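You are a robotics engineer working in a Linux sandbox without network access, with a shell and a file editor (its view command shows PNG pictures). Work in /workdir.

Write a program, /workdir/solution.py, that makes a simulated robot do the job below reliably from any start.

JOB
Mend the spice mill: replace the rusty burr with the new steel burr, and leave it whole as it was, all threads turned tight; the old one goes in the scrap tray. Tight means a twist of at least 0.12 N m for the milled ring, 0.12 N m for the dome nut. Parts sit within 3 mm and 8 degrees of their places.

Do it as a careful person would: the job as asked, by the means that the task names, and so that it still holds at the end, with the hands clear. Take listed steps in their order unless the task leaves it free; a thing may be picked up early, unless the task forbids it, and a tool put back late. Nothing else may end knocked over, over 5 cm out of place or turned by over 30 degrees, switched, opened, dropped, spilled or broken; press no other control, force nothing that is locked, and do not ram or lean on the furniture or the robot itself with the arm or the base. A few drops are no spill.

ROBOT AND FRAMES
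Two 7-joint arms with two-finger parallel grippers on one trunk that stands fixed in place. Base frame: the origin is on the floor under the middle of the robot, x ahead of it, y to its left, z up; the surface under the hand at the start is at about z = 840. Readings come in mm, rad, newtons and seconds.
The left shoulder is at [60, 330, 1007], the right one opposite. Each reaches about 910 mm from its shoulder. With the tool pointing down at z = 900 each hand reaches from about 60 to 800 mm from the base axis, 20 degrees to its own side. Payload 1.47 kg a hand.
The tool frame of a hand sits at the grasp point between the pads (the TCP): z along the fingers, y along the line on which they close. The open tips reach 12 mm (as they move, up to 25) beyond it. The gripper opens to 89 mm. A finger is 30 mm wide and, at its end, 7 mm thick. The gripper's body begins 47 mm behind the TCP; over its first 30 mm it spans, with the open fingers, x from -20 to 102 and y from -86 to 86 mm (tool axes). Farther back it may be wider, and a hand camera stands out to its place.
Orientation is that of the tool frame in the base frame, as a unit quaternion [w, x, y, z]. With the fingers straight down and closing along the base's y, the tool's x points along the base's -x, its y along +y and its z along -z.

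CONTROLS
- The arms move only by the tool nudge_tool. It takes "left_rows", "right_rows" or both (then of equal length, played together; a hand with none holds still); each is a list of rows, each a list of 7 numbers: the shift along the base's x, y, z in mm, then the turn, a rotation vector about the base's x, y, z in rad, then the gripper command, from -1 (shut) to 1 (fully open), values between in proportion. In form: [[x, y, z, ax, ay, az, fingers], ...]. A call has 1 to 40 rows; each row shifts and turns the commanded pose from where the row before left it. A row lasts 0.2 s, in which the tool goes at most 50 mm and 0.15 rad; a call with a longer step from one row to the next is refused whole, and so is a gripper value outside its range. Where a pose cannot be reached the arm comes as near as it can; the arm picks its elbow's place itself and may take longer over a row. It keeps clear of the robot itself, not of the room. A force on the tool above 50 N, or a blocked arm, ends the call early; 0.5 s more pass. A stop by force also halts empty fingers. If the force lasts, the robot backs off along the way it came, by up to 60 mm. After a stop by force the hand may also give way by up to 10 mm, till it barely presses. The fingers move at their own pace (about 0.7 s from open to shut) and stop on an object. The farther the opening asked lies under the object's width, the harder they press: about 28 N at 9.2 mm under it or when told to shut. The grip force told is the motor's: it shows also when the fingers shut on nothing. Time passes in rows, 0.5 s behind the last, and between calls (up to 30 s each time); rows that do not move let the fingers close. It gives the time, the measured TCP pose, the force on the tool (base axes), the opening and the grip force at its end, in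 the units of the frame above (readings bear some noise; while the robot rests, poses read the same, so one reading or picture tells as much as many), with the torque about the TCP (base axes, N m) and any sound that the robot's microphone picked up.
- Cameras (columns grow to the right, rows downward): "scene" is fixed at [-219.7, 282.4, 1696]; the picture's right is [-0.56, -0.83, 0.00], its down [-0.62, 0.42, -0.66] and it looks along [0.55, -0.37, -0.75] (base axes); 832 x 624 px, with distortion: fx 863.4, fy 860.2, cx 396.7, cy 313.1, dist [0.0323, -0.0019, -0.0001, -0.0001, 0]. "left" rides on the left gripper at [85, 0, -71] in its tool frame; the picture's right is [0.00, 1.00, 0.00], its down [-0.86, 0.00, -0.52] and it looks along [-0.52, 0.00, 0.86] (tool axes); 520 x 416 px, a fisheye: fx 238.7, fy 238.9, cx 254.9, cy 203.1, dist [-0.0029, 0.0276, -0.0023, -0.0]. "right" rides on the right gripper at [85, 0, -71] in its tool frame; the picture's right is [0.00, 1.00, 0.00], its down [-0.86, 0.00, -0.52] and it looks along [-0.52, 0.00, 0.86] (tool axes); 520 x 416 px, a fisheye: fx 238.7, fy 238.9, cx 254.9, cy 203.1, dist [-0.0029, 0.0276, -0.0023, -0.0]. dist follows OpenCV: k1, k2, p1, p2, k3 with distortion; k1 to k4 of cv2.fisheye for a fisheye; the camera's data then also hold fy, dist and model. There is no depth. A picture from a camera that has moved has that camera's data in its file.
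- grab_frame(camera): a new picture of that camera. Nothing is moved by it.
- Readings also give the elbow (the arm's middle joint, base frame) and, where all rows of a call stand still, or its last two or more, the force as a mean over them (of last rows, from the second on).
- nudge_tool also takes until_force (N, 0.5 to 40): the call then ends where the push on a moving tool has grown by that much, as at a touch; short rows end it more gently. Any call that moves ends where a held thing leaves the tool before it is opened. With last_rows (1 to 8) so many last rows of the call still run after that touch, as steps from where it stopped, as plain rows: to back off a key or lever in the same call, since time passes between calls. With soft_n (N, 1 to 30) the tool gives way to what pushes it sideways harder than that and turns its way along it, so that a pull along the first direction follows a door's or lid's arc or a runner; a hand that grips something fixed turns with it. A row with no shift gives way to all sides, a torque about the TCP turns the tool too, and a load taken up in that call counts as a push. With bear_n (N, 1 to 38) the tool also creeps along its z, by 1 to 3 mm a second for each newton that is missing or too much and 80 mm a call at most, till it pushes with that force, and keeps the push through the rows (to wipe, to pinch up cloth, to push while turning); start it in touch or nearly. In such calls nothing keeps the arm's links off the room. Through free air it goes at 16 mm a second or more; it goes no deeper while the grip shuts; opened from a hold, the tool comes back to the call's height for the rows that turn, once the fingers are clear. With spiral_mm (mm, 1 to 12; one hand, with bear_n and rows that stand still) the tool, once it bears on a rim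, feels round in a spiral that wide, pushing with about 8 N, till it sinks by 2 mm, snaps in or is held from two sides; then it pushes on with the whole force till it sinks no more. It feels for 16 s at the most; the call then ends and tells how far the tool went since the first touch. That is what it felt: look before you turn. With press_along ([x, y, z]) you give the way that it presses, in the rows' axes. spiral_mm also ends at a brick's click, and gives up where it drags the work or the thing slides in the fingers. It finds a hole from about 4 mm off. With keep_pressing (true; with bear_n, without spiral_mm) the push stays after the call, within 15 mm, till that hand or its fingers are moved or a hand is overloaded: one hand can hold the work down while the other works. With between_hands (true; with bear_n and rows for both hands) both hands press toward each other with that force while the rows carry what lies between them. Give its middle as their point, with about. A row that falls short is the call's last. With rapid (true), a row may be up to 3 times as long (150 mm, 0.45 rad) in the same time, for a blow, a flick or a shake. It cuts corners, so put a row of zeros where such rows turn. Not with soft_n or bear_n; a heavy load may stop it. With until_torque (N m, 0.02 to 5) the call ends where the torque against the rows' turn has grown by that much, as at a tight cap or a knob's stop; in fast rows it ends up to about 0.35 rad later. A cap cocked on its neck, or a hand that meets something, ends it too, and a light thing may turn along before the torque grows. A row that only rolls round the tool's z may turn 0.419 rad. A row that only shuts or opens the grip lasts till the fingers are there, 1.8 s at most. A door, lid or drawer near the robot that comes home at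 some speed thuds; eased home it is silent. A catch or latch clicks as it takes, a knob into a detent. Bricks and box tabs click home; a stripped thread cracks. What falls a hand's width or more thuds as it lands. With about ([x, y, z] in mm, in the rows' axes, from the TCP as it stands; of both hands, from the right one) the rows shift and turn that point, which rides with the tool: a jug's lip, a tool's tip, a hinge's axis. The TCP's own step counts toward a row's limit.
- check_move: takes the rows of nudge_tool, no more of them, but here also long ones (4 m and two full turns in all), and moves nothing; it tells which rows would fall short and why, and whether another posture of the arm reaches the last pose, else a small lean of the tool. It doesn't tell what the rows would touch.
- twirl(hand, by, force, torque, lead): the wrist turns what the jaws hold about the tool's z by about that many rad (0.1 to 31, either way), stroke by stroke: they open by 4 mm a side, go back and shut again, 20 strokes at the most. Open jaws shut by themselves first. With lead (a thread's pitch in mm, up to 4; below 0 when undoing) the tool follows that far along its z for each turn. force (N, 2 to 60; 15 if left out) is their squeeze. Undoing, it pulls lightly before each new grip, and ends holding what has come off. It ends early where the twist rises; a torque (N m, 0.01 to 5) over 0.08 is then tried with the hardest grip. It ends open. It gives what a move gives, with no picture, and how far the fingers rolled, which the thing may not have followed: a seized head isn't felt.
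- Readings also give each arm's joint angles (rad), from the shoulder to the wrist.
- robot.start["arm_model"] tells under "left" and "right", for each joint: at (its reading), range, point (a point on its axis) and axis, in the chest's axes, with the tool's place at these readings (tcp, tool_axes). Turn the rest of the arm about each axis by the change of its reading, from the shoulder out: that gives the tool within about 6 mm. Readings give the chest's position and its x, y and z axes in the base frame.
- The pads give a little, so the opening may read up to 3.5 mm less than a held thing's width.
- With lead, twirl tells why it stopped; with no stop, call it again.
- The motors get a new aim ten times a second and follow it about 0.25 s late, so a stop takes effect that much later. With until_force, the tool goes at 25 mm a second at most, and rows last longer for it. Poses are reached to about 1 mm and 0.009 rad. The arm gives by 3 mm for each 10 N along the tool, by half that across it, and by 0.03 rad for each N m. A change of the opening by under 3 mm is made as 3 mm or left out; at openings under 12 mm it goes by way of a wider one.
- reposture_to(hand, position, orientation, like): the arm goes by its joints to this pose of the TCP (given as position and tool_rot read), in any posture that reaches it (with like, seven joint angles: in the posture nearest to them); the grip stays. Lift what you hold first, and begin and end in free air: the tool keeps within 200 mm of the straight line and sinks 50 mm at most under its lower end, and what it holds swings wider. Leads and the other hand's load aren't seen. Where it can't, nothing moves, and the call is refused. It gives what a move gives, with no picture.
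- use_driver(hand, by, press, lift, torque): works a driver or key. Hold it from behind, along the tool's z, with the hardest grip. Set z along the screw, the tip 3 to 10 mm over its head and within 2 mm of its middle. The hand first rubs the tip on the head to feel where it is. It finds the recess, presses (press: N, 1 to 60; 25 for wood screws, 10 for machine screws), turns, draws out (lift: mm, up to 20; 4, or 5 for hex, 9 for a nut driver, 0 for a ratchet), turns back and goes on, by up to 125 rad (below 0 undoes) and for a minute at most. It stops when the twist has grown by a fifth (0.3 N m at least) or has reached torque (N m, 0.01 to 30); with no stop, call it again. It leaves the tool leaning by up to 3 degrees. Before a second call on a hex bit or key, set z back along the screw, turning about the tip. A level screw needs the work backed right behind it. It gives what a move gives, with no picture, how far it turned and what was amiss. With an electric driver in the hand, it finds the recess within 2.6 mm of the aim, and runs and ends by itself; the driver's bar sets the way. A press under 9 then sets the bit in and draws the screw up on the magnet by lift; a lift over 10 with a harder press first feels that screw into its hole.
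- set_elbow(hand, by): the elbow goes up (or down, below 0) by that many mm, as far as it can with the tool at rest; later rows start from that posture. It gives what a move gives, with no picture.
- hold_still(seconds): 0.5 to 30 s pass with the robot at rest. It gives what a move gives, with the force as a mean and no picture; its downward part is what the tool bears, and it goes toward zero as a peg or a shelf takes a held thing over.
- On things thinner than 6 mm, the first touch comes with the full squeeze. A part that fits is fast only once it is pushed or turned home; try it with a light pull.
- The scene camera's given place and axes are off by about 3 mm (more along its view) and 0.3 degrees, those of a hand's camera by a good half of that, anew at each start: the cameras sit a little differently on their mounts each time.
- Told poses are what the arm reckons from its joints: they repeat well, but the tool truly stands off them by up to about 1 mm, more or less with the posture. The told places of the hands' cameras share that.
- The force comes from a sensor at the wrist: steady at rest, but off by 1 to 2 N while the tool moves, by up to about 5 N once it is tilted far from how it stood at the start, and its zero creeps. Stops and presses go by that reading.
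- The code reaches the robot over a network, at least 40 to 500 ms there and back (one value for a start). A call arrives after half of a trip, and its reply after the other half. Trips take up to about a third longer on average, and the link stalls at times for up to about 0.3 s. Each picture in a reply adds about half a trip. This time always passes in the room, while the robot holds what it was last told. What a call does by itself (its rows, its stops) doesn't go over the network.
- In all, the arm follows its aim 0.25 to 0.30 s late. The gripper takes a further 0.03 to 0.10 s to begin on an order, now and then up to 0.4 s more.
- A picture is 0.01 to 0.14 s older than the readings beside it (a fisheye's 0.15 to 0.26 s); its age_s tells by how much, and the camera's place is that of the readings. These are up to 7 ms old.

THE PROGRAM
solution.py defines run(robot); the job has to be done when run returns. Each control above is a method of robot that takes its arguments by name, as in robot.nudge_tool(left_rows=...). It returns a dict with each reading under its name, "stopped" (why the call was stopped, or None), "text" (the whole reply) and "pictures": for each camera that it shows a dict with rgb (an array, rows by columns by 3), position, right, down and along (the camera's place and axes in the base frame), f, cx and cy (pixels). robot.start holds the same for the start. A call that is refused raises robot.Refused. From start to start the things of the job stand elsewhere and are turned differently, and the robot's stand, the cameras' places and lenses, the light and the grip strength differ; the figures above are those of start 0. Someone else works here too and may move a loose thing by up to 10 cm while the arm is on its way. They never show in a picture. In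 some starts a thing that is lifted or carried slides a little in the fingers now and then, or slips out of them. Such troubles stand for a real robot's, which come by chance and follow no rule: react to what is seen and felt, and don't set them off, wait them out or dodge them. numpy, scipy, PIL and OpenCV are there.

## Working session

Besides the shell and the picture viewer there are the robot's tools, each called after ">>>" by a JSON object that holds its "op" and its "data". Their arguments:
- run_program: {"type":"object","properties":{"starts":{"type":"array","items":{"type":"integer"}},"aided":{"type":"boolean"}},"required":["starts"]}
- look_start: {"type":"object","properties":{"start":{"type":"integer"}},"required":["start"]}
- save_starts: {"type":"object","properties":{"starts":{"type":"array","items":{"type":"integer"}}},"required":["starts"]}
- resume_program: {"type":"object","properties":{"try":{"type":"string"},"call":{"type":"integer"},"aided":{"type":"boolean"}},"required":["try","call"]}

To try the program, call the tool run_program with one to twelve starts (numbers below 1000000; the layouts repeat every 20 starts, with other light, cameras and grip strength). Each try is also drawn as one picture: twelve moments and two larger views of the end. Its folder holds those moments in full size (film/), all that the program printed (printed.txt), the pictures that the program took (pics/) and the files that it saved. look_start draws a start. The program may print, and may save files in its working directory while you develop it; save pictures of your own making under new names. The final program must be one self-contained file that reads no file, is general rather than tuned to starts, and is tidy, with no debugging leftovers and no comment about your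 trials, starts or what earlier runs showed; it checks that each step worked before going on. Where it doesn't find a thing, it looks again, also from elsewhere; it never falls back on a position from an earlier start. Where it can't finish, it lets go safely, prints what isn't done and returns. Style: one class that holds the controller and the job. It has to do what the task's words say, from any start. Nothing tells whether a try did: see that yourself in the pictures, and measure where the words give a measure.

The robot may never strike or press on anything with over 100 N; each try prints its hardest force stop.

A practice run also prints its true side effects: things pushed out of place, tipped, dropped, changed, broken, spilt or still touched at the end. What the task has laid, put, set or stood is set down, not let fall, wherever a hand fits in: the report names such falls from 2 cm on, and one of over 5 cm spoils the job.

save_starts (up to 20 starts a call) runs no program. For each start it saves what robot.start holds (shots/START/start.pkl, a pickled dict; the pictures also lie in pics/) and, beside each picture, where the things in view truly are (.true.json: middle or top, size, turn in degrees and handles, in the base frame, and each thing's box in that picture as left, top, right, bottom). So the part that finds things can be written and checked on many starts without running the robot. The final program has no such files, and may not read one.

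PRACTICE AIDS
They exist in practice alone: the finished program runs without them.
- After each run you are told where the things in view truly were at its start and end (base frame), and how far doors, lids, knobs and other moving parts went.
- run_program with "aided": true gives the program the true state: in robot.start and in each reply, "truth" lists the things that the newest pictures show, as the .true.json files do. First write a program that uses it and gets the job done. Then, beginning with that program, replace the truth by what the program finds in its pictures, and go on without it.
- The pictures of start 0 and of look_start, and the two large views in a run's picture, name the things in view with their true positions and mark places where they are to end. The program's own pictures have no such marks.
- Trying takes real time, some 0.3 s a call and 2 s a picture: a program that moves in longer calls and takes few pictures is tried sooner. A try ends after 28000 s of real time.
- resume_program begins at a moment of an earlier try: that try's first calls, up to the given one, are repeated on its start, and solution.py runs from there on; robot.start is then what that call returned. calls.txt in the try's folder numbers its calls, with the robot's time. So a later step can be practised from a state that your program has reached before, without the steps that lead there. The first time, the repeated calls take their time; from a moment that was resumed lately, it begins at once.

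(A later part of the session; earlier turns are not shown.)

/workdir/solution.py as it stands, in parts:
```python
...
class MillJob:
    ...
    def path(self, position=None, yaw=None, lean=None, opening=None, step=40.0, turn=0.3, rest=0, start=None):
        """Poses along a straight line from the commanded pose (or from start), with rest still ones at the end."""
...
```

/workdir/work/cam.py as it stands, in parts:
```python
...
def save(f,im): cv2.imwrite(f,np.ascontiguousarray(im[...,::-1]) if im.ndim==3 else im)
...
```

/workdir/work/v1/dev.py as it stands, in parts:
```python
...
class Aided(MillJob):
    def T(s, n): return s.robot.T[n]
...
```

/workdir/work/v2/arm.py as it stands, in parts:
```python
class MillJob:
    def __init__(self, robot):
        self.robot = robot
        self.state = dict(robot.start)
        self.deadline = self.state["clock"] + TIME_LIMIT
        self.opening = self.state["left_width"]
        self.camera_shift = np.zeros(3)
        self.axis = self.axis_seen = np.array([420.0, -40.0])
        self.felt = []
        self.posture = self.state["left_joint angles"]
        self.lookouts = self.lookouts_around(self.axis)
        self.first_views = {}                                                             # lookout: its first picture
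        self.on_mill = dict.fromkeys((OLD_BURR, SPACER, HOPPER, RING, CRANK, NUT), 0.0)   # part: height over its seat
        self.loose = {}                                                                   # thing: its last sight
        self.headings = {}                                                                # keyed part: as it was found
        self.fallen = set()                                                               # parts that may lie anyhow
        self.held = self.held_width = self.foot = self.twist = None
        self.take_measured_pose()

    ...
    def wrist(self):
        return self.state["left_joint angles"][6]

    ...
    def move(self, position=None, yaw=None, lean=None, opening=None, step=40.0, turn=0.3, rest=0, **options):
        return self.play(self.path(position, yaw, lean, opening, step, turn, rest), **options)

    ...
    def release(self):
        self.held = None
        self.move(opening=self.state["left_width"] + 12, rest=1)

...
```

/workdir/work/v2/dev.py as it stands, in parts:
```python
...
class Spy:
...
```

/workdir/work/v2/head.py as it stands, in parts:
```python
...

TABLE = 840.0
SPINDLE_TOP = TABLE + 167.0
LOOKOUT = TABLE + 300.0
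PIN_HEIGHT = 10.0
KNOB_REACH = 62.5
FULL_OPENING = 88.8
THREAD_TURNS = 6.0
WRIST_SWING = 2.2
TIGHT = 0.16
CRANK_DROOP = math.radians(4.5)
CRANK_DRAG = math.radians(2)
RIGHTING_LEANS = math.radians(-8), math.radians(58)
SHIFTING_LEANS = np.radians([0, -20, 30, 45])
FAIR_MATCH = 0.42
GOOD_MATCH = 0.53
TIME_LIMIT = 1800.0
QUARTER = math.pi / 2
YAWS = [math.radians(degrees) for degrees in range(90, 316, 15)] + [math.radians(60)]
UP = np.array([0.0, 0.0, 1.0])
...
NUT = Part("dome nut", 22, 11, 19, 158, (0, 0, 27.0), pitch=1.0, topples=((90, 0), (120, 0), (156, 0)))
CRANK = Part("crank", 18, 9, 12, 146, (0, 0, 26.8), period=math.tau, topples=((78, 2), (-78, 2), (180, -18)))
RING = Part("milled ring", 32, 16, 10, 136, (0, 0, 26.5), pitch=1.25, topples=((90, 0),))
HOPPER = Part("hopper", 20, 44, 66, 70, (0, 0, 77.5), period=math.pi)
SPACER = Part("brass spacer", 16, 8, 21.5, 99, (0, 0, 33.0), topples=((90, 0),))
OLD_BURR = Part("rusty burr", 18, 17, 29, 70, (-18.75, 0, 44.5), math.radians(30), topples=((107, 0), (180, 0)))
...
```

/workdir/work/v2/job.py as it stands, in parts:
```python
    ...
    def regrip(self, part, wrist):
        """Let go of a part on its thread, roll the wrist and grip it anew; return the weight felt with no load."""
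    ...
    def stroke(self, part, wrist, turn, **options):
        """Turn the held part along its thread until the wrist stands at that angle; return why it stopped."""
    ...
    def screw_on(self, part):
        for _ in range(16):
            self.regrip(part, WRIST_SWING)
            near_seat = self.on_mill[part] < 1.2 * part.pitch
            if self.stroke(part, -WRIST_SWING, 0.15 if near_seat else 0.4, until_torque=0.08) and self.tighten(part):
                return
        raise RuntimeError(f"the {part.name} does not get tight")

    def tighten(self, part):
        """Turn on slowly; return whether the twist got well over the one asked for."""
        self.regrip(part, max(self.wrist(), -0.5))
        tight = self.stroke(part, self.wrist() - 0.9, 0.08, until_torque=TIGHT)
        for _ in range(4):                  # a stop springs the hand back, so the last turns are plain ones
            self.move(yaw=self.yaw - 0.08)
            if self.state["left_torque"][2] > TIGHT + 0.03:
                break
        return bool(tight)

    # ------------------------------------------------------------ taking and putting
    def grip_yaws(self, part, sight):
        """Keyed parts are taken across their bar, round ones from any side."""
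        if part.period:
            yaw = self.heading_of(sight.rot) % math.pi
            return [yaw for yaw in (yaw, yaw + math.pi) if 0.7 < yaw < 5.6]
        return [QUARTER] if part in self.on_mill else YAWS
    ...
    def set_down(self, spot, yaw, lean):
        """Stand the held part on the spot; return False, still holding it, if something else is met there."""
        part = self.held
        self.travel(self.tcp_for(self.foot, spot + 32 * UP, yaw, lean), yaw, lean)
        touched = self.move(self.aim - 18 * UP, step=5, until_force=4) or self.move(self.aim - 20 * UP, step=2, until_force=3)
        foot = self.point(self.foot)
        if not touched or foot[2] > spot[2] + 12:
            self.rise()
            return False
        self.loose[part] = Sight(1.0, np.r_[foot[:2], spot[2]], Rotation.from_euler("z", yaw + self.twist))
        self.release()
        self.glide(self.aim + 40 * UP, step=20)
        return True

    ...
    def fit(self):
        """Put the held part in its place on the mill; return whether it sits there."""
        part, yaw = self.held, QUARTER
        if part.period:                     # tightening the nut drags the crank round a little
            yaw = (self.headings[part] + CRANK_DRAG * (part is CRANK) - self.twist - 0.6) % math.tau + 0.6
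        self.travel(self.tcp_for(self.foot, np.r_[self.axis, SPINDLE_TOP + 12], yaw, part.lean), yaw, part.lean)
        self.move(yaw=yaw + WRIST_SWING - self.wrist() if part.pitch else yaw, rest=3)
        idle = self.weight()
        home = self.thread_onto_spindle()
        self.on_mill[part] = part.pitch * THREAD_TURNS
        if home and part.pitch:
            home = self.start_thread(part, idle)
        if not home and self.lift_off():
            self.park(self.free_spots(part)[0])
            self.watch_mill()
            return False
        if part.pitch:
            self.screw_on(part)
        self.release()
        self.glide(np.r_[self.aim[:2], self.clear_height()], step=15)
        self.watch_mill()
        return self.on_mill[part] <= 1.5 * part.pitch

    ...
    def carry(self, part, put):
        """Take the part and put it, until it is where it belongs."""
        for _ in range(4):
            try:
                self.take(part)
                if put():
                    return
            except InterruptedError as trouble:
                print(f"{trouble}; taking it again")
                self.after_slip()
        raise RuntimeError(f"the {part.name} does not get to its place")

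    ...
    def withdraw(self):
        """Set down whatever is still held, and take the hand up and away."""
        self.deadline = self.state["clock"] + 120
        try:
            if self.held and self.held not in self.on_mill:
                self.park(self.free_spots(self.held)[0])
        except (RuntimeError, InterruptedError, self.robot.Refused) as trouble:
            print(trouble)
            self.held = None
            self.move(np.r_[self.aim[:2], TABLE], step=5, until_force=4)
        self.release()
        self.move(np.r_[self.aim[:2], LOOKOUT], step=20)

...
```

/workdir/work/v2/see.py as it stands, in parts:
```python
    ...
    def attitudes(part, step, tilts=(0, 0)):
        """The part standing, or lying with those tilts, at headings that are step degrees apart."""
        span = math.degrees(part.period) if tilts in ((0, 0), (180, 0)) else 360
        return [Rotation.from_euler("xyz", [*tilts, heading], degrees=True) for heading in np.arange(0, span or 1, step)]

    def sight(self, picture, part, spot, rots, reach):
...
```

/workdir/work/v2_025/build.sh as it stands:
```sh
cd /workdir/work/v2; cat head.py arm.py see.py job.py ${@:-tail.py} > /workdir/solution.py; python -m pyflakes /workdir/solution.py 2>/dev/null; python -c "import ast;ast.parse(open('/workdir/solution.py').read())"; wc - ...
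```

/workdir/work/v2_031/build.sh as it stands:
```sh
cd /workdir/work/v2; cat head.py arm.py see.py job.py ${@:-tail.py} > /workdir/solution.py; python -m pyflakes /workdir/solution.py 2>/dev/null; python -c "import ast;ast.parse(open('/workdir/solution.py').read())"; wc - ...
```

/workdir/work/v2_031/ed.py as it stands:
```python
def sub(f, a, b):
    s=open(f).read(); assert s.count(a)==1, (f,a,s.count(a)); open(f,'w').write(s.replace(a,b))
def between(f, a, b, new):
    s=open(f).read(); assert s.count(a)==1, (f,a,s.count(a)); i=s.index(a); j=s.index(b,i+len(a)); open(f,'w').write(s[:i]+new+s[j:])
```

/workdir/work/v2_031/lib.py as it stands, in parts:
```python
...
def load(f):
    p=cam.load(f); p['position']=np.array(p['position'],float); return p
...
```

```bash
cd /workdir; python - <<'EOF'
import json,glob
f=sorted(glob.glob('/workdir/shots/0/**/*.true.json',recursive=True))
d=json.load(open(f[0])); print(d.keys() if isinstance(d,dict) else '')
for k,v in d.items():
    if isinstance(v,list):
        for t in v:
            if 'dome' in str(t) or 'milled' in str(t): print(t)
    else: print(k,str(v)[:600])
EOF
sed -n 426,432p runs/026_start33/calls.txt; grep -n "dome nut" runs/026_start33/log.txt | tail -12 | cut -c1-160
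```

```text
dict_keys(['time_s', 'things'])
time_s 0.0
{'name': 'milled ring', 'centre': [370.0, -30.0, 981.0], 'size': [32.0, 32.0, 10.0], 'yaw': -90.0, 'tilt': 0, 'foot_top_z': [976.0, 986.0], 'box': [111, 142, 135, 167]}
{'name': 'dome nut', 'centre': [370.0, -30.0, 1007.0], 'size': [22.0, 22.0, 19.0], 'yaw': -90.0, 'tilt': 0, 'foot_top_z': [998.0, 1017.0], 'box': [106, 150, 125, 170]}
426 835.7 s nudge_tool
427 844.8 s nudge_tool
428 849.7 s nudge_tool
429 851.0 s nudge_tool
430 855.6 s nudge_tool
431 857.5 s nudge_tool
432 859.0 s nudge_tool
43:   ## locate dome nut -> S(0.67 [368.9 -30.6 998. ] h90.0 t0) axis [368.9 -30.6] TRUE [370, -30] y-90 t0 z998 
48:   ## grip dome nut S(0.67 [368.9 -30.6 998. ] h90.0 t0) [1.57] -> True axis [368.9 -30.6] TRUE [370, -30] y-90 t0 z998 
88:   ## carry dome nut . -> None axis [369.7 -30. ] TRUE [368, 248] y13 t0 z840 
458:   ## stance dome nut [368.3 248.4 840. ] [0 0 84] -> 1.57 axis [369.6 -30.3] TRUE [368, 248] y13 t0 z840 
463:   ## inspect dome nut [368.3 248.4] True -> S(0.82 [367.8 248.2 840. ] h0.0 t0) axis [369.6 -30.3] TRUE [368, 248] y13 t0 z840 
464:   ## locate dome nut -> S(0.82 [367.8 248.2 840. ] h0.0 t0) axis [369.6 -30.3] TRUE [368, 248] y13 t0 z840 
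465:   ## stance dome nut [367.8 248.2 840. ] [0 0 27.00] -> 1.57 axis [369.6 -30.3] TRUE [368, 248] y13 t0 z840 
473:   ## grip dome nut S(0.82 [367.8 248.2 840. ] h0.0 t0) [1.57] -> True axis [369.6 -30.3] TRUE [368, 249] y13 t0 z840 
486:   ## start_thread dome nut -0.55 -> True axis [369.6 -30.3] TRUE [370, -30] y-73 t0 z1003 
518:   ## tighten dome nut -> False axis [369.8 -30.5] TRUE [370, -30] y171 t0 z998 
529:   ## tighten dome nut -> True axis [369.7 -30.6] TRUE [370, -30] y172 t0 z998 
536:   ## carry dome nut . -> None axis [369.7 -30.6] TRUE [370, -30] y172 t0 z998 
```

```bash
cd /workdir/work/v2; cat > e5.py <<'EOF'

def run(robot):
    spy = Spy(robot); job = MillJob(spy)
    job.axis = job.axis_seen = np.array([369.7, -30.4]); job.headings = {HOPPER: QUARTER, CRANK: -QUARTER}
    job.deadline = 1e9
    def st(): 
        return '%.2f:%s/%s' % (job.state['left_torque'][2], spy.T['dome nut']['yaw'], spy.T['mill crank']['yaw'])
    job.regrip(NUT, 1.0); print('idle', st())
    for i in range(30):
        job.move(yaw=job.yaw - 0.02); print(st(), end=' ')
    print('\nfast')
    job.regrip(NUT, 1.0); job.move(yaw=job.yaw - 1.5, turn=0.15); print(st())
    job.held = None; job.move(opening=34, rest=2); print(st())
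    r = spy.twirl(hand='left', by=1.5, force=60, torque=0.2); job.state.update(r); print('twirl', r['text'][-300:], st())
EOF
sh build.sh dev.py e5.py
```

```text
1082 /workdir/solution.py
```

>>> {"op": "resume_program", "data": {"try": "026_start33", "call": 430, "aided": true}}

```text
start 33: the program ran to its end; ended at 903 s after 37 calls; force stops 0; side effects: none; picture: runs/034_start33/film.png
truly, at the start (base frame, mm): new steel burr middle [291.0, 219.0, 854.0], turned -46.0 degrees; brass spacer middle [370.0, -30.0, 950.0], turned -90.0 degrees; mill hopper middle [370.0, -30.0, 943.0], turned -90.0 degrees; mill crank middle [370.0, -63.0, 1002.0], turned -90.0 degrees; milled ring middle [370.0, -30.0, 981.0], turned -90.0 degrees; dome nut middle [370.0, -30.0, 1007.0], turned -90.0 degrees; rusty burr middle [370.0, -30.0, 924.0], turned -90.0 degrees; scrap top [420.0, 140.0, 844.0], turned -90.0 degrees; scrap tray middle [420.0, 140.0, 851.0], turned -90.0 degrees; spice mill base middle [370.0, -30.0, 923.0], turned -90.0 degrees; walnut middle [602.0, 102.0, 857.0], turned -166.0 degrees; walnut middle [630.0, 153.0, 857.0], turned 86.0 degrees; spice mill leaflet middle [320.0, -325.0, 840.0], turned -90.0 degrees; nut bowl middle [630.0, 120.0, 859.0], turned 90.0 degrees; walnut middle [645.0, 111.0, 859.0], turned -31.0 degrees; orange half middle [600.0, 385.0, 871.0], turned 90.0 degrees
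truly, at the end (base frame, mm): new steel burr middle [370.0, -31.0, 924.0], turned -47.0 degrees; brass spacer middle [370.0, -31.0, 950.0], turned -90.0 degrees; mill hopper middle [370.0, -30.0, 943.0], turned -91.0 degrees; mill crank middle [367.0, -62.0, 1002.0], turned -94.0 degrees; milled ring middle [370.0, -30.0, 981.0], turned 167.0 degrees; dome nut middle [370.0, -30.0, 1007.0], turned 169.0 degrees; rusty burr middle [420.0, 138.0, 858.0], turned -90.0 degrees; scrap top [420.0, 140.0, 844.0], turned -90.0 degrees; spice mill base middle [370.0, -30.0, 923.0], turned -90.0 degrees; scrap tray middle [420.0, 140.0, 851.0], turned -90.0 degrees; walnut middle [602.0, 102.0, 857.0], turned -166.0 degrees; nut bowl middle [630.0, 120.0, 859.0], turned 90.0 degrees; walnut middle [645.0, 111.0, 859.0], turned -31.0 degrees; spice mill leaflet middle [320.0, -325.0, 840.0], turned -90.0 degrees; walnut middle [630.0, 153.0, 857.0], turned 86.0 degrees; dry crust middle [746.0, -116.0, 855.0], turned -58.0 degrees
idle 0.06:178.0/-90.0
0.09:178.0/-90.0 0.14:177.0/-90.0 0.10:175.0/-90.0 0.14:174.0/-91.0 0.12:174.0/-91.0 0.10:173.0/-91.0 0.15:173.0/-91.0 0.18:173.0/-91.0 0.15:172.0/-92.0 0.15:172.0/-92.0 0.10:172.0/-92.0 0.12:172.0/-92.0 0.11:172.0/-92.0 0.10:172.0/-92.0 0.10:171.0/-92.0 0.10:171.0/-93.0 0.09:171.0/-93.0 0.07:171.0/-93.0 0.09:171.0/-93.0 0.08:171.0/-93.0 0.02:171.0/-93.0 0.06:171.0/-93.0 0.06:171.0/-93.0 0.08:171.0/-93.0 0.07:171.0/-93.0 0.11:171.0/-93.0 0.12:171.0/-93.0 0.13:171.0/-93.0 0.13:170.0/-93.0 0.12:170.0/-93.0 
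fast
0.06:170.0/-94.0
-0.01:170.0/-94.0
twirl 0.09, 0.04, 0.0]
right_width: 88.8
right_grasp_force: 0.0
right_joint angles: [1.351, -1.002, -0.717, 1.388, -0.929, 2.377, -2.998]
right_elbow: [45.0, -558.0, 1198.0]
chest position: [0.1, -0.0, 1007.1]
chest axes: [[1.0, 0.0, 0.0], [0.0, 1.0, 0.0], [0.0, 0.0, 1.0]]
fingers rolled: 1.501
strokes: 2 -0.01:169.0/-94.0
```

```bash
cd /workdir/runs; python - <<'EOF'
import json,glob
for d in sorted(glob.glob('020_*')+glob.glob('026_*')+glob.glob('031_*')):
    try: m=json.load(open(d+'/pics_truth.json'))
    except Exception: continue
    if 'whole again' not in open(d+'/printed.txt').read(): continue
    def row(T): return ' '.join('%s %s'%(k.split()[-1],T[k][1]) for k in ('spice mill base','mill hopper','mill crank') if k in T)
    print(d,'| before nut:',row(m[-2]['T']),'| end:',row(m[-1]['T']), 'crank tilt',m[-1]['T']['mill crank'][2])
EOF
head -c 600 /workdir/solution.py | head -5; tail -5 /workdir/solution.py
```

```text
020_start12 | before nut: base -90.0 hopper -90.0 crank -90.0 | end: base -90.0 hopper -90.0 crank -93.0 crank tilt 0
020_start17 | before nut: base -90.0 hopper -89.0 crank -89.0 | end: base -90.0 hopper -89.0 crank -91.0 crank tilt 0
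020_start18 | before nut: base -90.0 hopper -90.0 crank -90.0 | end: base -90.0 hopper -90.0 crank -92.0 crank tilt 0
020_start22 | before nut: base -90.0 hopper -90.0 crank -88.0 | end: base -90.0 hopper -90.0 crank -91.0 crank tilt 0
020_start23 | before nut: base -90.0 hopper -90.0 crank -89.0 | end: base -90.0 hopper -90.0 crank -91.0 crank tilt 0
020_start24 | before nut: base -90.0 hopper -90.0 crank -90.0 | end: base -90.0 hopper -90.0 crank -93.0 crank tilt 0
020_start25 | before nut: base -90.0 hopper -90.0 crank -90.0 | end: base -90.0 hopper -90.0 crank -90.0 crank tilt 0
026_start26 | before nut: base -90.0 hopper -90.0 crank -88.0 | end: base -90.0 hopper -90.0 crank -88.0 crank tilt 0
026_start28 | before nut: base -90.0 hopper -90.0 crank -90.0 | end: base -90.0 hopper -90.0 crank -93.0 crank tilt 0
026_start29 | before nut: base -90.0 hopper -90.0 crank -89.0 | end: base -90.0 hopper -90.0 crank -90.0 crank tilt 0
026_start31 | before nut: base -90.0 hopper -90.0 crank -90.0 | end: base -90.0 hopper -90.0 crank -93.0 crank tilt 0
026_start33 | before nut: base -90.0 hopper -91.0 crank -90.0 | end: base -90.0 hopper -91.0 crank -92.0 crank tilt 0
026_start36 | before nut: base -90.0 hopper -89.0 crank -88.0 | end: base -90.0 hopper -89.0 crank -90.0 crank tilt 0
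031_start27 | before nut: base -90.0 hopper -90.0 crank -90.0 | end: base -90.0 hopper -90.0 crank -92.0 crank tilt 0
031_start30 | before nut: base -90.0 hopper -90.0 crank -90.0 | end: base -90.0 hopper -90.0 crank -93.0 crank tilt 0
031_start32 | before nut: base -90.0 hopper -90.0 crank -88.0 | end: base -90.0 hopper -90.0 crank -89.0 crank tilt 0
031_start34 | before nut: base -90.0 hopper -90.0 crank -91.0 | end: base -90.0 hopper -90.0 crank -94.0 crank tilt 0
031_start35 | before nut: base -90.0 hopper -90.0 crank -90.0 | end: base -90.0 hopper -90.0 crank -93.0 crank tilt 0
031_start37 | before nut: base -88.0 hopper -88.0 crank -91.0 | end: base -89.0 hopper -88.0 crank -95.0 crank tilt 0
031_start39 | before nut: base -90.0 hopper -90.0 crank -90.0 | end: base -90.0 hopper -90.0 crank -93.0 crank tilt 0
"""Mend the spice mill: take it apart, swap the rusty burr for the steel one, and put it together again.

The left arm does the work. Things are found by matching their drawn outlines against the edges in the
pictures of its hand camera; the spindle's axis is then felt through the grips on the threaded parts.
"""
        job.move(yaw=job.yaw - 0.02); print(st(), end=' ')
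    print('\nfast')
    job.regrip(NUT, 1.0); job.move(yaw=job.yaw - 1.5, turn=0.15); print(st())
    job.held = None; job.move(opening=34, rest=2); print(st())
    r = spy.twirl(hand='left', by=1.5, force=60, torque=0.2); job.state.update(r); print('twirl', r['text'][-300:], st())
```

```bash
cd /workdir/work/v2; cat > e.py <<'EOF'
from ed import *
sub('head.py', 'TIGHT = 0.16\n', 'TIGHT = 0.12\nFIRM = 0.16\n')
between('job.py', '    def tighten(self, part):', '    # ------------------------------------------------------------ taking', '''    def tighten(self, part):
        """Turn on slowly and let go; return whether the part withstood more than the twist asked for."""
        self.regrip(part, max(self.wrist(), -0.5))
        self.stroke(part, self.wrist() - 0.9, 0.08, until_torque=FIRM)
        peak = 0.0
        for _ in range(8):                  # a stop springs the hand back, so the last turns are plain ones
            self.move(yaw=self.yaw - 0.05)
            peak = max(peak, self.state["left_torque"][2])
            if peak > FIRM + 0.02:
                break
        self.release()
        twist = round(peak - self.state["left_torque"][2], 2)
        print(f"The {part.name} withstands a twist of {twist:.2f} N m.")
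        return twist > TIGHT

''')
sub('job.py', '''            self.screw_on(part)
        self.release()
''', '''            self.screw_on(part)
        else:
            self.release()
''')
sub('job.py', '''        except (RuntimeError, InterruptedError, self.robot.Refused) as trouble:
            print(f"Stopped, as''', '''        except Exception as trouble:
            print(f"Stopped, as''')
sub('job.py', '''        except (RuntimeError, InterruptedError, self.robot.Refused) as trouble:
            print(trouble)''', '''        except Exception as trouble:
            print(f"Letting go where the hand is, as {trouble}.")''')
sub('job.py', '''print(f"{trouble}; taking it again")''', '''print(f"Taking it again, as {trouble}.")''')
sub('job.py', '''        touched = self.move(self.aim - 18 * UP, step=5, until_force=4) or self.move(self.aim - 20 * UP, step=2, until_force=3)
''', '''        touched = (self.move(self.aim - 18 * UP, step=5, until_force=4)
                   or self.move(self.aim - 20 * UP, step=2, until_force=3))
''')
sub('see.py', '''        return [Rotation.from_euler("xyz", [*tilts, heading], degrees=True) for heading in np.arange(0, span or 1, step)]
''', '''        return [Rotation.from_euler("xyz", [*tilts, turn], degrees=True) for turn in np.arange(0, span or 1, step)]
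''')
between('arm.py', '        self.first_views = {}', '        self.held = self.held_width', '''        self.first_views = {}               # lookout: its first picture
        self.on_mill = dict.fromkeys((OLD_BURR, SPACER, HOPPER, RING, CRANK, NUT), 0.0)     # height over its seat
        self.loose = {}                     # thing on the table: its last sight
        self.headings = {}                  # keyed part: how it pointed in the whole mill
        self.fallen = set()                 # parts that may lie anyhow
''')
sub('head.py', '''TABLE = 840.0
SPINDLE_TOP = TABLE + 167.0
LOOKOUT = TABLE + 300.0
PIN_HEIGHT = 10.0
KNOB_REACH = 62.5
FULL_OPENING = 88.8
THREAD_TURNS = 6.0
WRIST_SWING = 2.2
TIGHT = 0.12
FIRM = 0.16
CRANK_DROOP = math.radians(4.5)
CRANK_DRAG = math.radians(2)
RIGHTING_LEANS = math.radians(-8), math.radians(58)
SHIFTING_LEANS = np.radians([0, -20, 30, 45])
FAIR_MATCH = 0.42
GOOD_MATCH = 0.53
TIME_LIMIT = 1800.0
''', '''TABLE = 840.0
SPINDLE_TOP = TABLE + 167.0
LOOKOUT = TABLE + 300.0                     # TCP height for an overview
PIN_HEIGHT = 10.0                           # of the pins that key the hopper
KNOB_REACH = 62.5                           # from the crank's hub to its knob
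FULL_OPENING = 88.8
THREAD_TURNS = 6.0
WRIST_SWING = 2.2                           # rad to either side in a screwing stroke
TIGHT, FIRM = 0.12, 0.16                    # N m: the twist asked for, and the one aimed at
CRANK_DROOP = math.radians(4.5)
CRANK_DRAG = math.radians(2)
RIGHTING_LEANS = math.radians(-8), math.radians(58)
SHIFTING_LEANS = np.radians([0, -20, 30, 45])
FAIR_MATCH, GOOD_MATCH = 0.42, 0.53
TIME_LIMIT = 1800.0
''')
EOF
python e.py; sh build.sh; awk 'length>120{print FILENAME": "FNR": "length}' /workdir/solution.py; python - <<'EOF'
import ast,re
src=open('/workdir/solution.py').read(); t=ast.parse(src)
names=[n.name for c in t.body if isinstance(c,ast.ClassDef) for n in c.body if isinstance(n,ast.FunctionDef)]
print('unused methods',[n for n in names if len(re.findall(r'\.'+n+r'\b',src))==0])
consts=[x.id for n in t.body if isinstance(n,ast.Assign) for tg in n.targets for x in ast.walk(tg) if isinstance(x,ast.Name)]
print('unused consts',[c for c in consts if len(re.findall(r'\b'+c+r'\b',src))<2])
attrs=set(re.findall(r'self\.(\w+)',src)); init=set(re.findall(r'self\.(\w+)(?=[^\n]*=)',src))
print('unknown attrs',attrs-set(names)-init)
EOF
sed -n '/def withdraw/,$p' /workdir/solution.py
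```

```text
1010 /workdir/solution.py
unused methods ['__init__']
unused consts []
unknown attrs set()
    def withdraw(self):
        """Set down whatever is still held, and take the hand up and away."""
        self.deadline = self.state["clock"] + 120
        try:
            if self.held and self.held not in self.on_mill:
                self.park(self.free_spots(self.held)[0])
        except Exception as trouble:
            print(f"Letting go where the hand is, as {trouble}.")
            self.held = None
            self.move(np.r_[self.aim[:2], TABLE], step=5, until_force=4)
        self.release()
        self.move(np.r_[self.aim[:2], LOOKOUT], step=20)

    def run(self):
        steps = list(self.steps())
        try:
            while steps:
                steps[0][1]()
                steps.pop(0)
            print("The mill is whole again with the steel burr; the rusty burr is in the scrap tray.")
        except Exception as trouble:
            print(f"Stopped, as {trouble}. Not done: {'; '.join(name for name, _ in steps)}.")
        self.withdraw()


def run(robot):
    MillJob(robot).run()
```

>>> {"op": "run_program", "data": {"starts": [40,41,42,43,44,45,46,47,48,49]}}

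```text
start 40: the program ran to its end; ended at 900 s after 503 calls; force stops 0; side effects: none; picture: runs/035_start40/film.png
truly, at the start (base frame, mm): new steel burr middle [228.0, 27.0, 854.0], turned -30.0 degrees; brass spacer middle [370.0, -30.0, 950.0], turned -90.0 degrees; mill hopper middle [370.0, -30.0, 943.0], turned -90.0 degrees; mill crank middle [370.0, -63.0, 1002.0], turned -90.0 degrees; milled ring middle [370.0, -30.0, 981.0], turned -90.0 degrees; dome nut middle [370.0, -30.0, 1007.0], turned -90.0 degrees; rusty burr middle [370.0, -30.0, 924.0], turned -90.0 degrees; scrap top [279.0, 125.0, 844.0], turned -9.0 degrees; spice mill base middle [370.0, -30.0, 923.0], turned -90.0 degrees; scrap tray middle [279.0, 125.0, 851.0], turned -9.0 degrees; spice mill leaflet middle [313.0, -304.0, 840.0], turned -91.0 degrees; walnut middle [602.0, 102.0, 857.0], turned -166.0 degrees; walnut middle [630.0, 153.0, 857.0], turned 86.0 degrees
truly, at the end (base frame, mm): new steel burr middle [370.0, -31.0, 924.0], turned -31.0 degrees; brass spacer middle [370.0, -31.0, 950.0], turned 125.0 degrees; mill hopper middle [370.0, -30.0, 943.0], turned -90.0 degrees; mill crank middle [369.0, -62.0, 1002.0], turned -93.0 degrees; milled ring middle [370.0, -30.0, 981.0], turned 177.0 degrees; dome nut middle [370.0, -30.0, 1007.0], turned 168.0 degrees; rusty burr middle [279.0, 124.0, 858.0], turned -90.0 degrees; scrap top [279.0, 125.0, 844.0], turned -9.0 degrees; spice mill base middle [370.0, -30.0, 923.0], turned -90.0 degrees; scrap tray middle [279.0, 125.0, 851.0], turned -9.0 degrees; walnut middle [602.0, 102.0, 857.0], turned -166.0 degrees; spice mill leaflet middle [313.0, -304.0, 840.0], turned -91.0 degrees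; nut bowl middle [630.0, 120.0, 859.0], turned 90.0 degrees; walnut middle [645.0, 111.0, 859.0], turned -31.0 degrees; walnut middle [630.0, 153.0, 857.0], turned 86.0 degrees
Taking it again, as the brass spacer slipped out of the fingers.
The milled ring withstands a twist of 0.21 N m.
The dome nut withstands a twist of 0.17 N m.
The mill is whole again with the steel burr; the rusty burr is in the scrap tray.

start 41: the program ran to its end; ended at 930 s after 453 calls; force stops 0; side effects: none; picture: runs/035_start41/film.png
truly, at the start (base frame, mm): new steel burr middle [313.0, -75.0, 854.0], turned -176.0 degrees; brass spacer middle [370.0, -180.0, 950.0], turned -90.0 degrees; mill hopper middle [370.0, -180.0, 943.0], turned -90.0 degrees; mill crank middle [370.0, -212.0, 1002.0], turned -90.0 degrees; milled ring middle [370.0, -180.0, 981.0], turned -90.0 degrees; dome nut middle [370.0, -180.0, 1007.0], turned -90.0 degrees; rusty burr middle [370.0, -180.0, 924.0], turned -90.0 degrees; scrap top [326.0, 55.0, 844.0], turned 42.0 degrees; scrap tray middle [326.0, 55.0, 851.0], turned 42.0 degrees; spice mill base middle [370.0, -180.0, 923.0], turned -90.0 degrees; walnut middle [602.0, -48.0, 857.0], turned -166.0 degrees; walnut middle [630.0, 4.0, 857.0], turned 86.0 degrees; nut bowl middle [630.0, -30.0, 859.0], turned 90.0 degrees; walnut middle [645.0, -38.0, 859.0], turned -31.0 degrees; orange half middle [600.0, 235.0, 871.0], turned 90.0 degrees
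truly, at the end (base frame, mm): new steel burr middle [370.0, -180.0, 924.0], turned -171.0 degrees; brass spacer middle [370.0, -180.0, 950.0], turned -90.0 degrees; mill hopper middle [370.0, -180.0, 943.0], turned -90.0 degrees; mill crank middle [370.0, -212.0, 1002.0], turned -90.0 degrees; milled ring middle [370.0, -180.0, 981.0], turned 71.0 degrees; dome nut middle [370.0, -180.0, 1007.0], turned 78.0 degrees; rusty burr middle [326.0, 54.0, 858.0], turned -90.0 degrees; scrap top [326.0, 55.0, 844.0], turned 42.0 degrees; spice mill base middle [370.0, -180.0, 923.0], turned -90.0 degrees; scrap tray middle [326.0, 55.0, 851.0], turned 42.0 degrees; walnut middle [602.0, -48.0, 857.0], turned -166.0 degrees; spice mill leaflet middle [320.0, -470.0, 840.0], turned -89.0 degrees; nut bowl middle [630.0, -30.0, 859.0], turned 90.0 degrees; walnut middle [645.0, -38.0, 859.0], turned -31.0 degrees; walnut middle [630.0, 4.0, 857.0], turned 86.0 degrees
The milled ring withstands a twist of 0.01 N m.
The milled ring withstands a twist of 0.33 N m.
The dome nut withstands a twist of 0.17 N m.
The mill is whole again with the steel burr; the rusty burr is in the scrap tray.

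start 42: the program ran to its end; ended at 1015 s after 459 calls; force stops 0; side effects: none; picture: runs/035_start42/film.png
truly, at the start (base frame, mm): new steel burr middle [226.0, -33.0, 854.0], turned -95.0 degrees; brass spacer middle [370.0, -80.0, 950.0], turned -90.0 degrees; mill hopper middle [370.0, -80.0, 943.0], turned -90.0 degrees; mill crank middle [370.0, -112.0, 1002.0], turned -90.0 degrees; milled ring middle [370.0, -80.0, 981.0], turned -90.0 degrees; dome nut middle [370.0, -80.0, 1007.0], turned -90.0 degrees; rusty burr middle [370.0, -80.0, 924.0], turned -90.0 degrees; scrap top [278.0, 96.0, 844.0], turned 148.0 degrees; spice mill base middle [370.0, -80.0, 923.0], turned -90.0 degrees; spice mill leaflet middle [320.0, -375.0, 840.0], turned -90.0 degrees; scrap tray middle [278.0, 96.0, 851.0], turned 148.0 degrees; walnut middle [602.0, 52.0, 857.0], turned -166.0 degrees; walnut middle [630.0, 104.0, 857.0], turned 86.0 degrees
truly, at the end (base frame, mm): new steel burr middle [370.0, -80.0, 924.0], turned -110.0 degrees; brass spacer middle [370.0, -80.0, 950.0], turned -90.0 degrees; mill hopper middle [370.0, -80.0, 943.0], turned -90.0 degrees; mill crank middle [370.0, -112.0, 1002.0], turned -91.0 degrees; milled ring middle [370.0, -80.0, 981.0], turned 149.0 degrees; dome nut middle [370.0, -80.0, 1007.0], turned 146.0 degrees; rusty burr middle [277.0, 95.0, 858.0], turned -90.0 degrees; scrap top [278.0, 96.0, 844.0], turned 148.0 degrees; spice mill base middle [370.0, -80.0, 923.0], turned -90.0 degrees; scrap tray middle [278.0, 96.0, 851.0], turned 148.0 degrees; walnut middle [602.0, 52.0, 857.0], turned -166.0 degrees; nut bowl middle [630.0, 70.0, 859.0], turned 90.0 degrees; walnut middle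 [645.0, 62.0, 859.0], turned -31.0 degrees; spice mill leaflet middle [320.0, -375.0, 840.0], turned -90.0 degrees; walnut middle [630.0, 104.0, 857.0], turned 86.0 degrees
The milled ring withstands a twist of 0.27 N m.
The dome nut withstands a twist of 0.16 N m.
The mill is whole again with the steel burr; the rusty burr is in the scrap tray.

start 43: the program ran to its end; ended at 866 s after 461 calls; force stops 0; side effects: none; picture: runs/035_start43/film.png
truly, at the start (base frame, mm): new steel burr middle [339.0, 124.0, 854.0], turned -87.0 degrees; brass spacer middle [420.0, 20.0, 950.0], turned -90.0 degrees; mill hopper middle [420.0, 20.0, 943.0], turned -90.0 degrees; mill crank middle [420.0, -13.0, 1002.0], turned -90.0 degrees; milled ring middle [420.0, 20.0, 981.0], turned -90.0 degrees; dome nut middle [420.0, 20.0, 1007.0], turned -90.0 degrees; rusty burr middle [420.0, 20.0, 924.0], turned -90.0 degrees; scrap top [470.0, 190.0, 844.0], turned -90.0 degrees; spice mill base middle [420.0, 20.0, 923.0], turned -90.0 degrees; scrap tray middle [470.0, 190.0, 851.0], turned -90.0 degrees; spice mill leaflet middle [370.0, -275.0, 840.0], turned -90.0 degrees
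truly, at the end (base frame, mm): new steel burr middle [420.0, 19.0, 924.0], turned -86.0 degrees; brass spacer middle [419.0, 20.0, 950.0], turned -90.0 degrees; mill hopper middle [420.0, 20.0, 943.0], turned -90.0 degrees; mill crank middle [422.0, -12.0, 1002.0], turned -87.0 degrees; milled ring middle [420.0, 20.0, 981.0], turned -169.0 degrees; dome nut middle [420.0, 20.0, 1007.0], turned -177.0 degrees; rusty burr middle [469.0, 189.0, 858.0], turned -90.0 degrees; scrap top [470.0, 190.0, 844.0], turned -90.0 degrees; spice mill base middle [420.0, 20.0, 923.0], turned -90.0 degrees; scrap tray middle [470.0, 190.0, 851.0], turned -90.0 degrees; walnut middle [652.0, 152.0, 857.0], turned -166.0 degrees; nut bowl middle [680.0, 170.0, 859.0], turned 90.0 degrees; walnut middle [695.0, 161.0, 859.0], turned -31.0 degrees; spice mill leaflet middle [370.0, -275.0, 840.0], turned -90.0 degrees; walnut middle [680.0, 203.0, 857.0], turned 86.0 degrees
Taking it again, as the dome nut slipped out of the fingers.
The milled ring withstands a twist of 0.25 N m.
The dome nut withstands a twist of 0.20 N m.
The mill is whole again with the steel burr; the rusty burr is in the scrap tray.

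start 44: the program ran to its end; ended at 940 s after 453 calls; force stops 0; side effects: none; picture: runs/035_start44/film.png
truly, at the start (base frame, mm): new steel burr middle [252.0, 54.0, 854.0], turned 156.0 degrees; brass spacer middle [370.0, -80.0, 950.0], turned -90.0 degrees; mill hopper middle [370.0, -80.0, 943.0], turned -90.0 degrees; mill crank middle [370.0, -112.0, 1002.0], turned -90.0 degrees; milled ring middle [370.0, -80.0, 981.0], turned -90.0 degrees; dome nut middle [370.0, -80.0, 1007.0], turned -90.0 degrees; rusty burr middle [370.0, -80.0, 924.0], turned -90.0 degrees; scrap top [391.0, 91.0, 844.0], turned -107.0 degrees; spice mill base middle [370.0, -80.0, 923.0], turned -90.0 degrees; scrap tray middle [391.0, 91.0, 851.0], turned -107.0 degrees; spice mill leaflet middle [320.0, -375.0, 840.0], turned -90.0 degrees; walnut middle [602.0, 52.0, 857.0], turned -166.0 degrees; walnut middle [630.0, 104.0, 857.0], turned 86.0 degrees; nut bowl middle [630.0, 70.0, 859.0], turned 90.0 degrees; walnut middle [645.0, 62.0, 859.0], turned -31.0 degrees
truly, at the end (base frame, mm): new steel burr middle [370.0, -80.0, 924.0], turned 156.0 degrees; brass spacer middle [370.0, -80.0, 950.0], turned -90.0 degrees; mill hopper middle [370.0, -80.0, 943.0], turned -90.0 degrees; mill crank middle [370.0, -112.0, 1002.0], turned -91.0 degrees; milled ring middle [370.0, -80.0, 981.0], turned 148.0 degrees; dome nut middle [370.0, -80.0, 1007.0], turned 150.0 degrees; rusty burr middle [391.0, 91.0, 858.0], turned -90.0 degrees; scrap top [391.0, 91.0, 844.0], turned -107.0 degrees; spice mill base middle [370.0, -80.0, 923.0], turned -90.0 degrees; scrap tray middle [391.0, 91.0, 851.0], turned -107.0 degrees; walnut middle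 [602.0, 52.0, 857.0], turned -166.0 degrees; nut bowl middle [630.0, 70.0, 859.0], turned 90.0 degrees; walnut middle [645.0, 62.0, 859.0], turned -31.0 degrees; spice mill leaflet middle [320.0, -375.0, 840.0], turned -90.0 degrees; walnut middle [630.0, 104.0, 857.0], turned 86.0 degrees
The milled ring withstands a twist of 0.23 N m.
The dome nut withstands a twist of 0.02 N m.
The dome nut withstands a twist of 0.21 N m.
The mill is whole again with the steel burr; the rusty burr is in the scrap tray.

start 45: the program ran to its end; ended at 828 s after 441 calls; force stops 0; side effects: none; picture: runs/035_start45/film.png
truly, at the start (base frame, mm): new steel burr middle [303.0, 122.0, 854.0], turned -179.0 degrees; brass spacer middle [370.0, -80.0, 950.0], turned -90.0 degrees; mill hopper middle [370.0, -80.0, 943.0], turned -90.0 degrees; mill crank middle [370.0, -112.0, 1002.0], turned -90.0 degrees; milled ring middle [370.0, -80.0, 981.0], turned -90.0 degrees; dome nut middle [370.0, -80.0, 1007.0], turned -90.0 degrees; rusty burr middle [370.0, -80.0, 924.0], turned -90.0 degrees; scrap top [420.0, 90.0, 844.0], turned -90.0 degrees; spice mill base middle [370.0, -80.0, 923.0], turned -90.0 degrees; scrap tray middle [420.0, 90.0, 851.0], turned -90.0 degrees; spice mill leaflet middle [313.0, -372.0, 840.0], turned -89.0 degrees; walnut middle [602.0, 52.0, 857.0], turned -166.0 degrees
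truly, at the end (base frame, mm): new steel burr middle [370.0, -80.0, 924.0], turned -179.0 degrees; brass spacer middle [370.0, -80.0, 950.0], turned -90.0 degrees; mill hopper middle [371.0, -80.0, 943.0], turned -90.0 degrees; mill crank middle [372.0, -112.0, 1002.0], turned -87.0 degrees; milled ring middle [370.0, -80.0, 981.0], turned 168.0 degrees; dome nut middle [370.0, -80.0, 1007.0], turned 164.0 degrees; rusty burr middle [420.0, 89.0, 858.0], turned -90.0 degrees; scrap top [420.0, 90.0, 844.0], turned -90.0 degrees; spice mill base middle [370.0, -80.0, 923.0], turned -90.0 degrees; scrap tray middle [420.0, 90.0, 851.0], turned -90.0 degrees; walnut middle [602.0, 52.0, 857.0], turned -166.0 degrees; nut bowl middle [630.0, 70.0, 859.0], turned 90.0 degrees; walnut middle [645.0, 62.0, 859.0], turned -31.0 degrees; spice mill leaflet middle [313.0, -372.0, 840.0], turned -89.0 degrees; walnut middle [630.0, 104.0, 857.0], turned 86.0 degrees
The milled ring withstands a twist of 0.28 N m.
The dome nut withstands a twist of 0.14 N m.
The mill is whole again with the steel burr; the rusty burr is in the scrap tray.

start 46: the program ran to its end; ended at 1099 s after 506 calls; force stops 0; side effects: none; picture: runs/035_start46/film.png
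truly, at the start (base frame, mm): new steel burr middle [240.0, 48.0, 854.0], turned -150.0 degrees; brass spacer middle [370.0, -30.0, 950.0], turned -90.0 degrees; mill hopper middle [370.0, -30.0, 943.0], turned -90.0 degrees; mill crank middle [370.0, -62.0, 1002.0], turned -90.0 degrees; milled ring middle [370.0, -30.0, 981.0], turned -90.0 degrees; dome nut middle [370.0, -30.0, 1007.0], turned -90.0 degrees; rusty burr middle [370.0, -30.0, 924.0], turned -90.0 degrees; scrap top [346.0, 125.0, 844.0], turned 87.0 degrees; scrap tray middle [346.0, 125.0, 851.0], turned 87.0 degrees; spice mill base middle [370.0, -30.0, 923.0], turned -90.0 degrees; walnut middle [602.0, 102.0, 857.0], turned -166.0 degrees; walnut middle [630.0, 154.0, 857.0], turned 86.0 degrees; nut bowl middle [630.0, 120.0, 859.0], turned 90.0 degrees; spice mill leaflet middle [320.0, -325.0, 840.0], turned -90.0 degrees; walnut middle [645.0, 112.0, 859.0], turned -31.0 degrees
truly, at the end (base frame, mm): new steel burr middle [371.0, -31.0, 924.0], turned -149.0 degrees; brass spacer middle [371.0, -31.0, 950.0], turned -85.0 degrees; mill hopper middle [371.0, -31.0, 943.0], turned -89.0 degrees; mill crank middle [371.0, -63.0, 1002.0], turned -90.0 degrees; milled ring middle [371.0, -31.0, 981.0], turned 62.0 degrees; dome nut middle [371.0, -31.0, 1007.0], turned 171.0 degrees; rusty burr middle [347.0, 124.0, 858.0], turned -88.0 degrees; scrap top [346.0, 125.0, 844.0], turned 87.0 degrees; spice mill base middle [371.0, -31.0, 923.0], turned -90.0 degrees; scrap tray middle [346.0, 125.0, 851.0], turned 87.0 degrees; walnut middle [602.0, 102.0, 857.0], turned -166.0 degrees; nut bowl middle [630.0, 120.0, 859.0], turned 90.0 degrees; walnut middle [645.0, 112.0, 859.0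], turned -31.0 degrees; spice mill leaflet middle [320.0, -325.0, 840.0], turned -90.0 degrees; walnut middle [630.0, 154.0, 857.0], turned 86.0 degrees
The milled ring withstands a twist of 0.30 N m.
The dome nut withstands a twist of 0.04 N m.
The dome nut withstands a twist of 0.17 N m.
The mill is whole again with the steel burr; the rusty burr is in the scrap tray.

start 47: the program ran to its end; ended at 1082 s after 472 calls; force stops 0; side effects: none; picture: runs/035_start47/film.png
truly, at the start (base frame, mm): new steel burr middle [252.0, 162.0, 854.0], turned -138.0 degrees; brass spacer middle [370.0, -30.0, 950.0], turned -90.0 degrees; mill hopper middle [370.0, -30.0, 943.0], turned -90.0 degrees; mill crank middle [370.0, -63.0, 1002.0], turned -90.0 degrees; milled ring middle [370.0, -30.0, 981.0], turned -90.0 degrees; dome nut middle [370.0, -30.0, 1007.0], turned -90.0 degrees; rusty burr middle [370.0, -30.0, 924.0], turned -90.0 degrees; scrap top [368.0, 115.0, 844.0], turned 153.0 degrees; spice mill base middle [370.0, -30.0, 923.0], turned -90.0 degrees; scrap tray middle [368.0, 115.0, 851.0], turned 153.0 degrees; spice mill leaflet middle [320.0, -325.0, 840.0], turned -90.0 degrees
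truly, at the end (base frame, mm): new steel burr middle [369.0, -30.0, 924.0], turned -139.0 degrees; brass spacer middle [369.0, -31.0, 950.0], turned -90.0 degrees; mill hopper middle [370.0, -30.0, 943.0], turned -89.0 degrees; mill crank middle [370.0, -63.0, 1002.0], turned -90.0 degrees; milled ring middle [369.0, -30.0, 981.0], turned -159.0 degrees; dome nut middle [369.0, -30.0, 1007.0], turned 162.0 degrees; rusty burr middle [370.0, 113.0, 858.0], turned -89.0 degrees; scrap top [368.0, 115.0, 844.0], turned 153.0 degrees; spice mill base middle [369.0, -30.0, 923.0], turned -89.0 degrees; scrap tray middle [368.0, 115.0, 851.0], turned 153.0 degrees; walnut middle [602.0, 102.0, 857.0], turned -166.0 degrees; nut bowl middle [630.0, 120.0, 859.0], turned 90.0 degrees; walnut middle [645.0, 111.0, 859.0], turned -31.0 degrees; spice mill leaflet middle [320.0, -325.0, 840.0], turned -90.0 degrees; walnut middle [630.0, 153.0, 857.0], turned 86.0 degrees
The milled ring withstands a twist of 0.27 N m.
The dome nut withstands a twist of 0.18 N m.
The mill is whole again with the steel burr; the rusty burr is in the scrap tray.

start 48: the program ran to its end; ended at 894 s after 441 calls; force stops 0; side effects: none; picture: runs/035_start48/film.png
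truly, at the start (base frame, mm): new steel burr middle [521.0, 126.0, 854.0], turned 156.0 degrees; brass spacer middle [470.0, 20.0, 950.0], turned -90.0 degrees; mill hopper middle [470.0, 20.0, 943.0], turned -90.0 degrees; mill crank middle [470.0, -12.0, 1002.0], turned -90.0 degrees; milled ring middle [470.0, 20.0, 981.0], turned -90.0 degrees; dome nut middle [470.0, 20.0, 1007.0], turned -90.0 degrees; rusty burr middle [470.0, 20.0, 924.0], turned -90.0 degrees; scrap top [442.0, 227.0, 844.0], turned 30.0 degrees; scrap tray middle [442.0, 227.0, 851.0], turned 30.0 degrees; spice mill base middle [470.0, 20.0, 923.0], turned -90.0 degrees; spice mill leaflet middle [415.0, -267.0, 840.0], turned -91.0 degrees
truly, at the end (base frame, mm): new steel burr middle [470.0, 19.0, 924.0], turned 156.0 degrees; brass spacer middle [470.0, 19.0, 950.0], turned -91.0 degrees; mill hopper middle [470.0, 19.0, 943.0], turned -90.0 degrees; mill crank middle [470.0, -13.0, 1002.0], turned -91.0 degrees; milled ring middle [470.0, 20.0, 981.0], turned 164.0 degrees; dome nut middle [470.0, 20.0, 1007.0], turned 139.0 degrees; rusty burr middle [443.0, 225.0, 858.0], turned -90.0 degrees; scrap top [442.0, 227.0, 844.0], turned 30.0 degrees; spice mill base middle [470.0, 20.0, 923.0], turned -90.0 degrees; scrap tray middle [442.0, 227.0, 851.0], turned 30.0 degrees; walnut middle [702.0, 152.0, 857.0], turned -166.0 degrees; nut bowl middle [730.0, 170.0, 859.0], turned 90.0 degrees; spice mill leaflet middle [415.0, -267.0, 840.0], turned -91.0 degrees; walnut middle [745.0, 162.0, 859.0], turned -31.0 degrees; walnut middle [730.0, 204.0, 857.0], turned 86.0 degrees
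The milled ring withstands a twist of 0.23 N m.
The dome nut withstands a twist of 0.16 N m.
The mill is whole again with the steel burr; the rusty burr is in the scrap tray.

start 49: the program ran to its end; ended at 854 s after 448 calls; force stops 0; side effects: none; picture: runs/035_start49/film.png
truly, at the start (base frame, mm): new steel burr middle [306.0, 70.0, 854.0], turned 19.0 degrees; brass spacer middle [420.0, -130.0, 950.0], turned -90.0 degrees; mill hopper middle [420.0, -130.0, 943.0], turned -90.0 degrees; mill crank middle [420.0, -162.0, 1002.0], turned -90.0 degrees; milled ring middle [420.0, -130.0, 981.0], turned -90.0 degrees; dome nut middle [420.0, -130.0, 1007.0], turned -90.0 degrees; rusty burr middle [420.0, -130.0, 924.0], turned -90.0 degrees; scrap top [470.0, 40.0, 844.0], turned -90.0 degrees; scrap tray middle [470.0, 40.0, 851.0], turned -90.0 degrees; spice mill base middle [420.0, -130.0, 923.0], turned -90.0 degrees; walnut middle [652.0, 2.0, 857.0], turned -166.0 degrees; walnut middle [680.0, 54.0, 857.0], turned 86.0 degrees; nut bowl middle [680.0, 20.0, 859.0], turned 90.0 degrees; walnut middle [695.0, 12.0, 859.0], turned -31.0 degrees; spice mill leaflet middle [366.0, -410.0, 840.0], turned -90.0 degrees; orange half middle [650.0, 285.0, 871.0], turned 90.0 degrees
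truly, at the end (base frame, mm): new steel burr middle [420.0, -130.0, 924.0], turned 19.0 degrees; brass spacer middle [420.0, -130.0, 950.0], turned -90.0 degrees; mill hopper middle [421.0, -130.0, 943.0], turned -90.0 degrees; mill crank middle [422.0, -162.0, 1002.0], turned -88.0 degrees; milled ring middle [420.0, -130.0, 981.0], turned 77.0 degrees; dome nut middle [420.0, -130.0, 1007.0], turned 94.0 degrees; rusty burr middle [472.0, 39.0, 858.0], turned -90.0 degrees; scrap top [470.0, 40.0, 844.0], turned -90.0 degrees; spice mill base middle [420.0, -130.0, 923.0], turned -90.0 degrees; scrap tray middle [470.0, 40.0, 851.0], turned -90.0 degrees; walnut middle [652.0, 2.0, 857.0], turned -166.0 degrees; spice mill leaflet middle [366.0, -410.0, 840.0], turned -90.0 degrees; nut bowl middle [680.0, 20.0, 859.0], turned 90.0 degrees; walnut middle [695.0, 12.0, 859.0], turned -31.0 degrees; walnut middle [680.0, 54.0, 857.0], turned 86.0 degrees
The milled ring withstands a twist of 0.27 N m.
The dome nut withstands a twist of 0.18 N m.
The mill is whole again with the steel burr; the rusty burr is in the scrap tray.
```

```bash
cd /workdir; for s in 40 41 42 43 44 45 46 47 48 49; do cmp solution.py runs/035_start$s/solution.py || echo differs $s; done; grep -n "open(\|truth\|Spy\|import " solution.py; grep -c "^class " solution.py; ls runs/035_start40/film; python - <<'EOF'
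import sys,glob; sys.path.insert(0,'/workdir/work'); sys.path.insert(0,'/workdir/work/v2')
import json, numpy as np, cv2
from PIL import Image
ims=[]
for s in range(40,50):
    fs=sorted(glob.glob(f'/workdir/runs/035_start{s}/pics/*_left.png'),key=lambda f:int(f.split('/')[-1].split('_')[0]))
    im=np.array(Image.open(fs[-1]).convert('RGB'))[60:400,90:430].copy()
    cv2.putText(im,str(s),(6,24),0,0.8,(255,255,255),2); ims.append(im)
Image.fromarray(np.vstack([np.hstack(ims[:5]),np.hstack(ims[5:])])).save('/workdir/work/ends_035.png')
EOF
```

```text
6:import contextlib
7:import itertools
8:import math
9:from collections import namedtuple
11:import cv2
12:import numpy as np
13:from scipy.spatial.transform import Rotation
1
00_0s.png
01_44s.png
02_68s.png
03_123s.png
04_159s.png
05_224s.png
06_284s.png
07_392s.png
08_483s.png
09_663s.png
10_778s.png
11_900s.png
```

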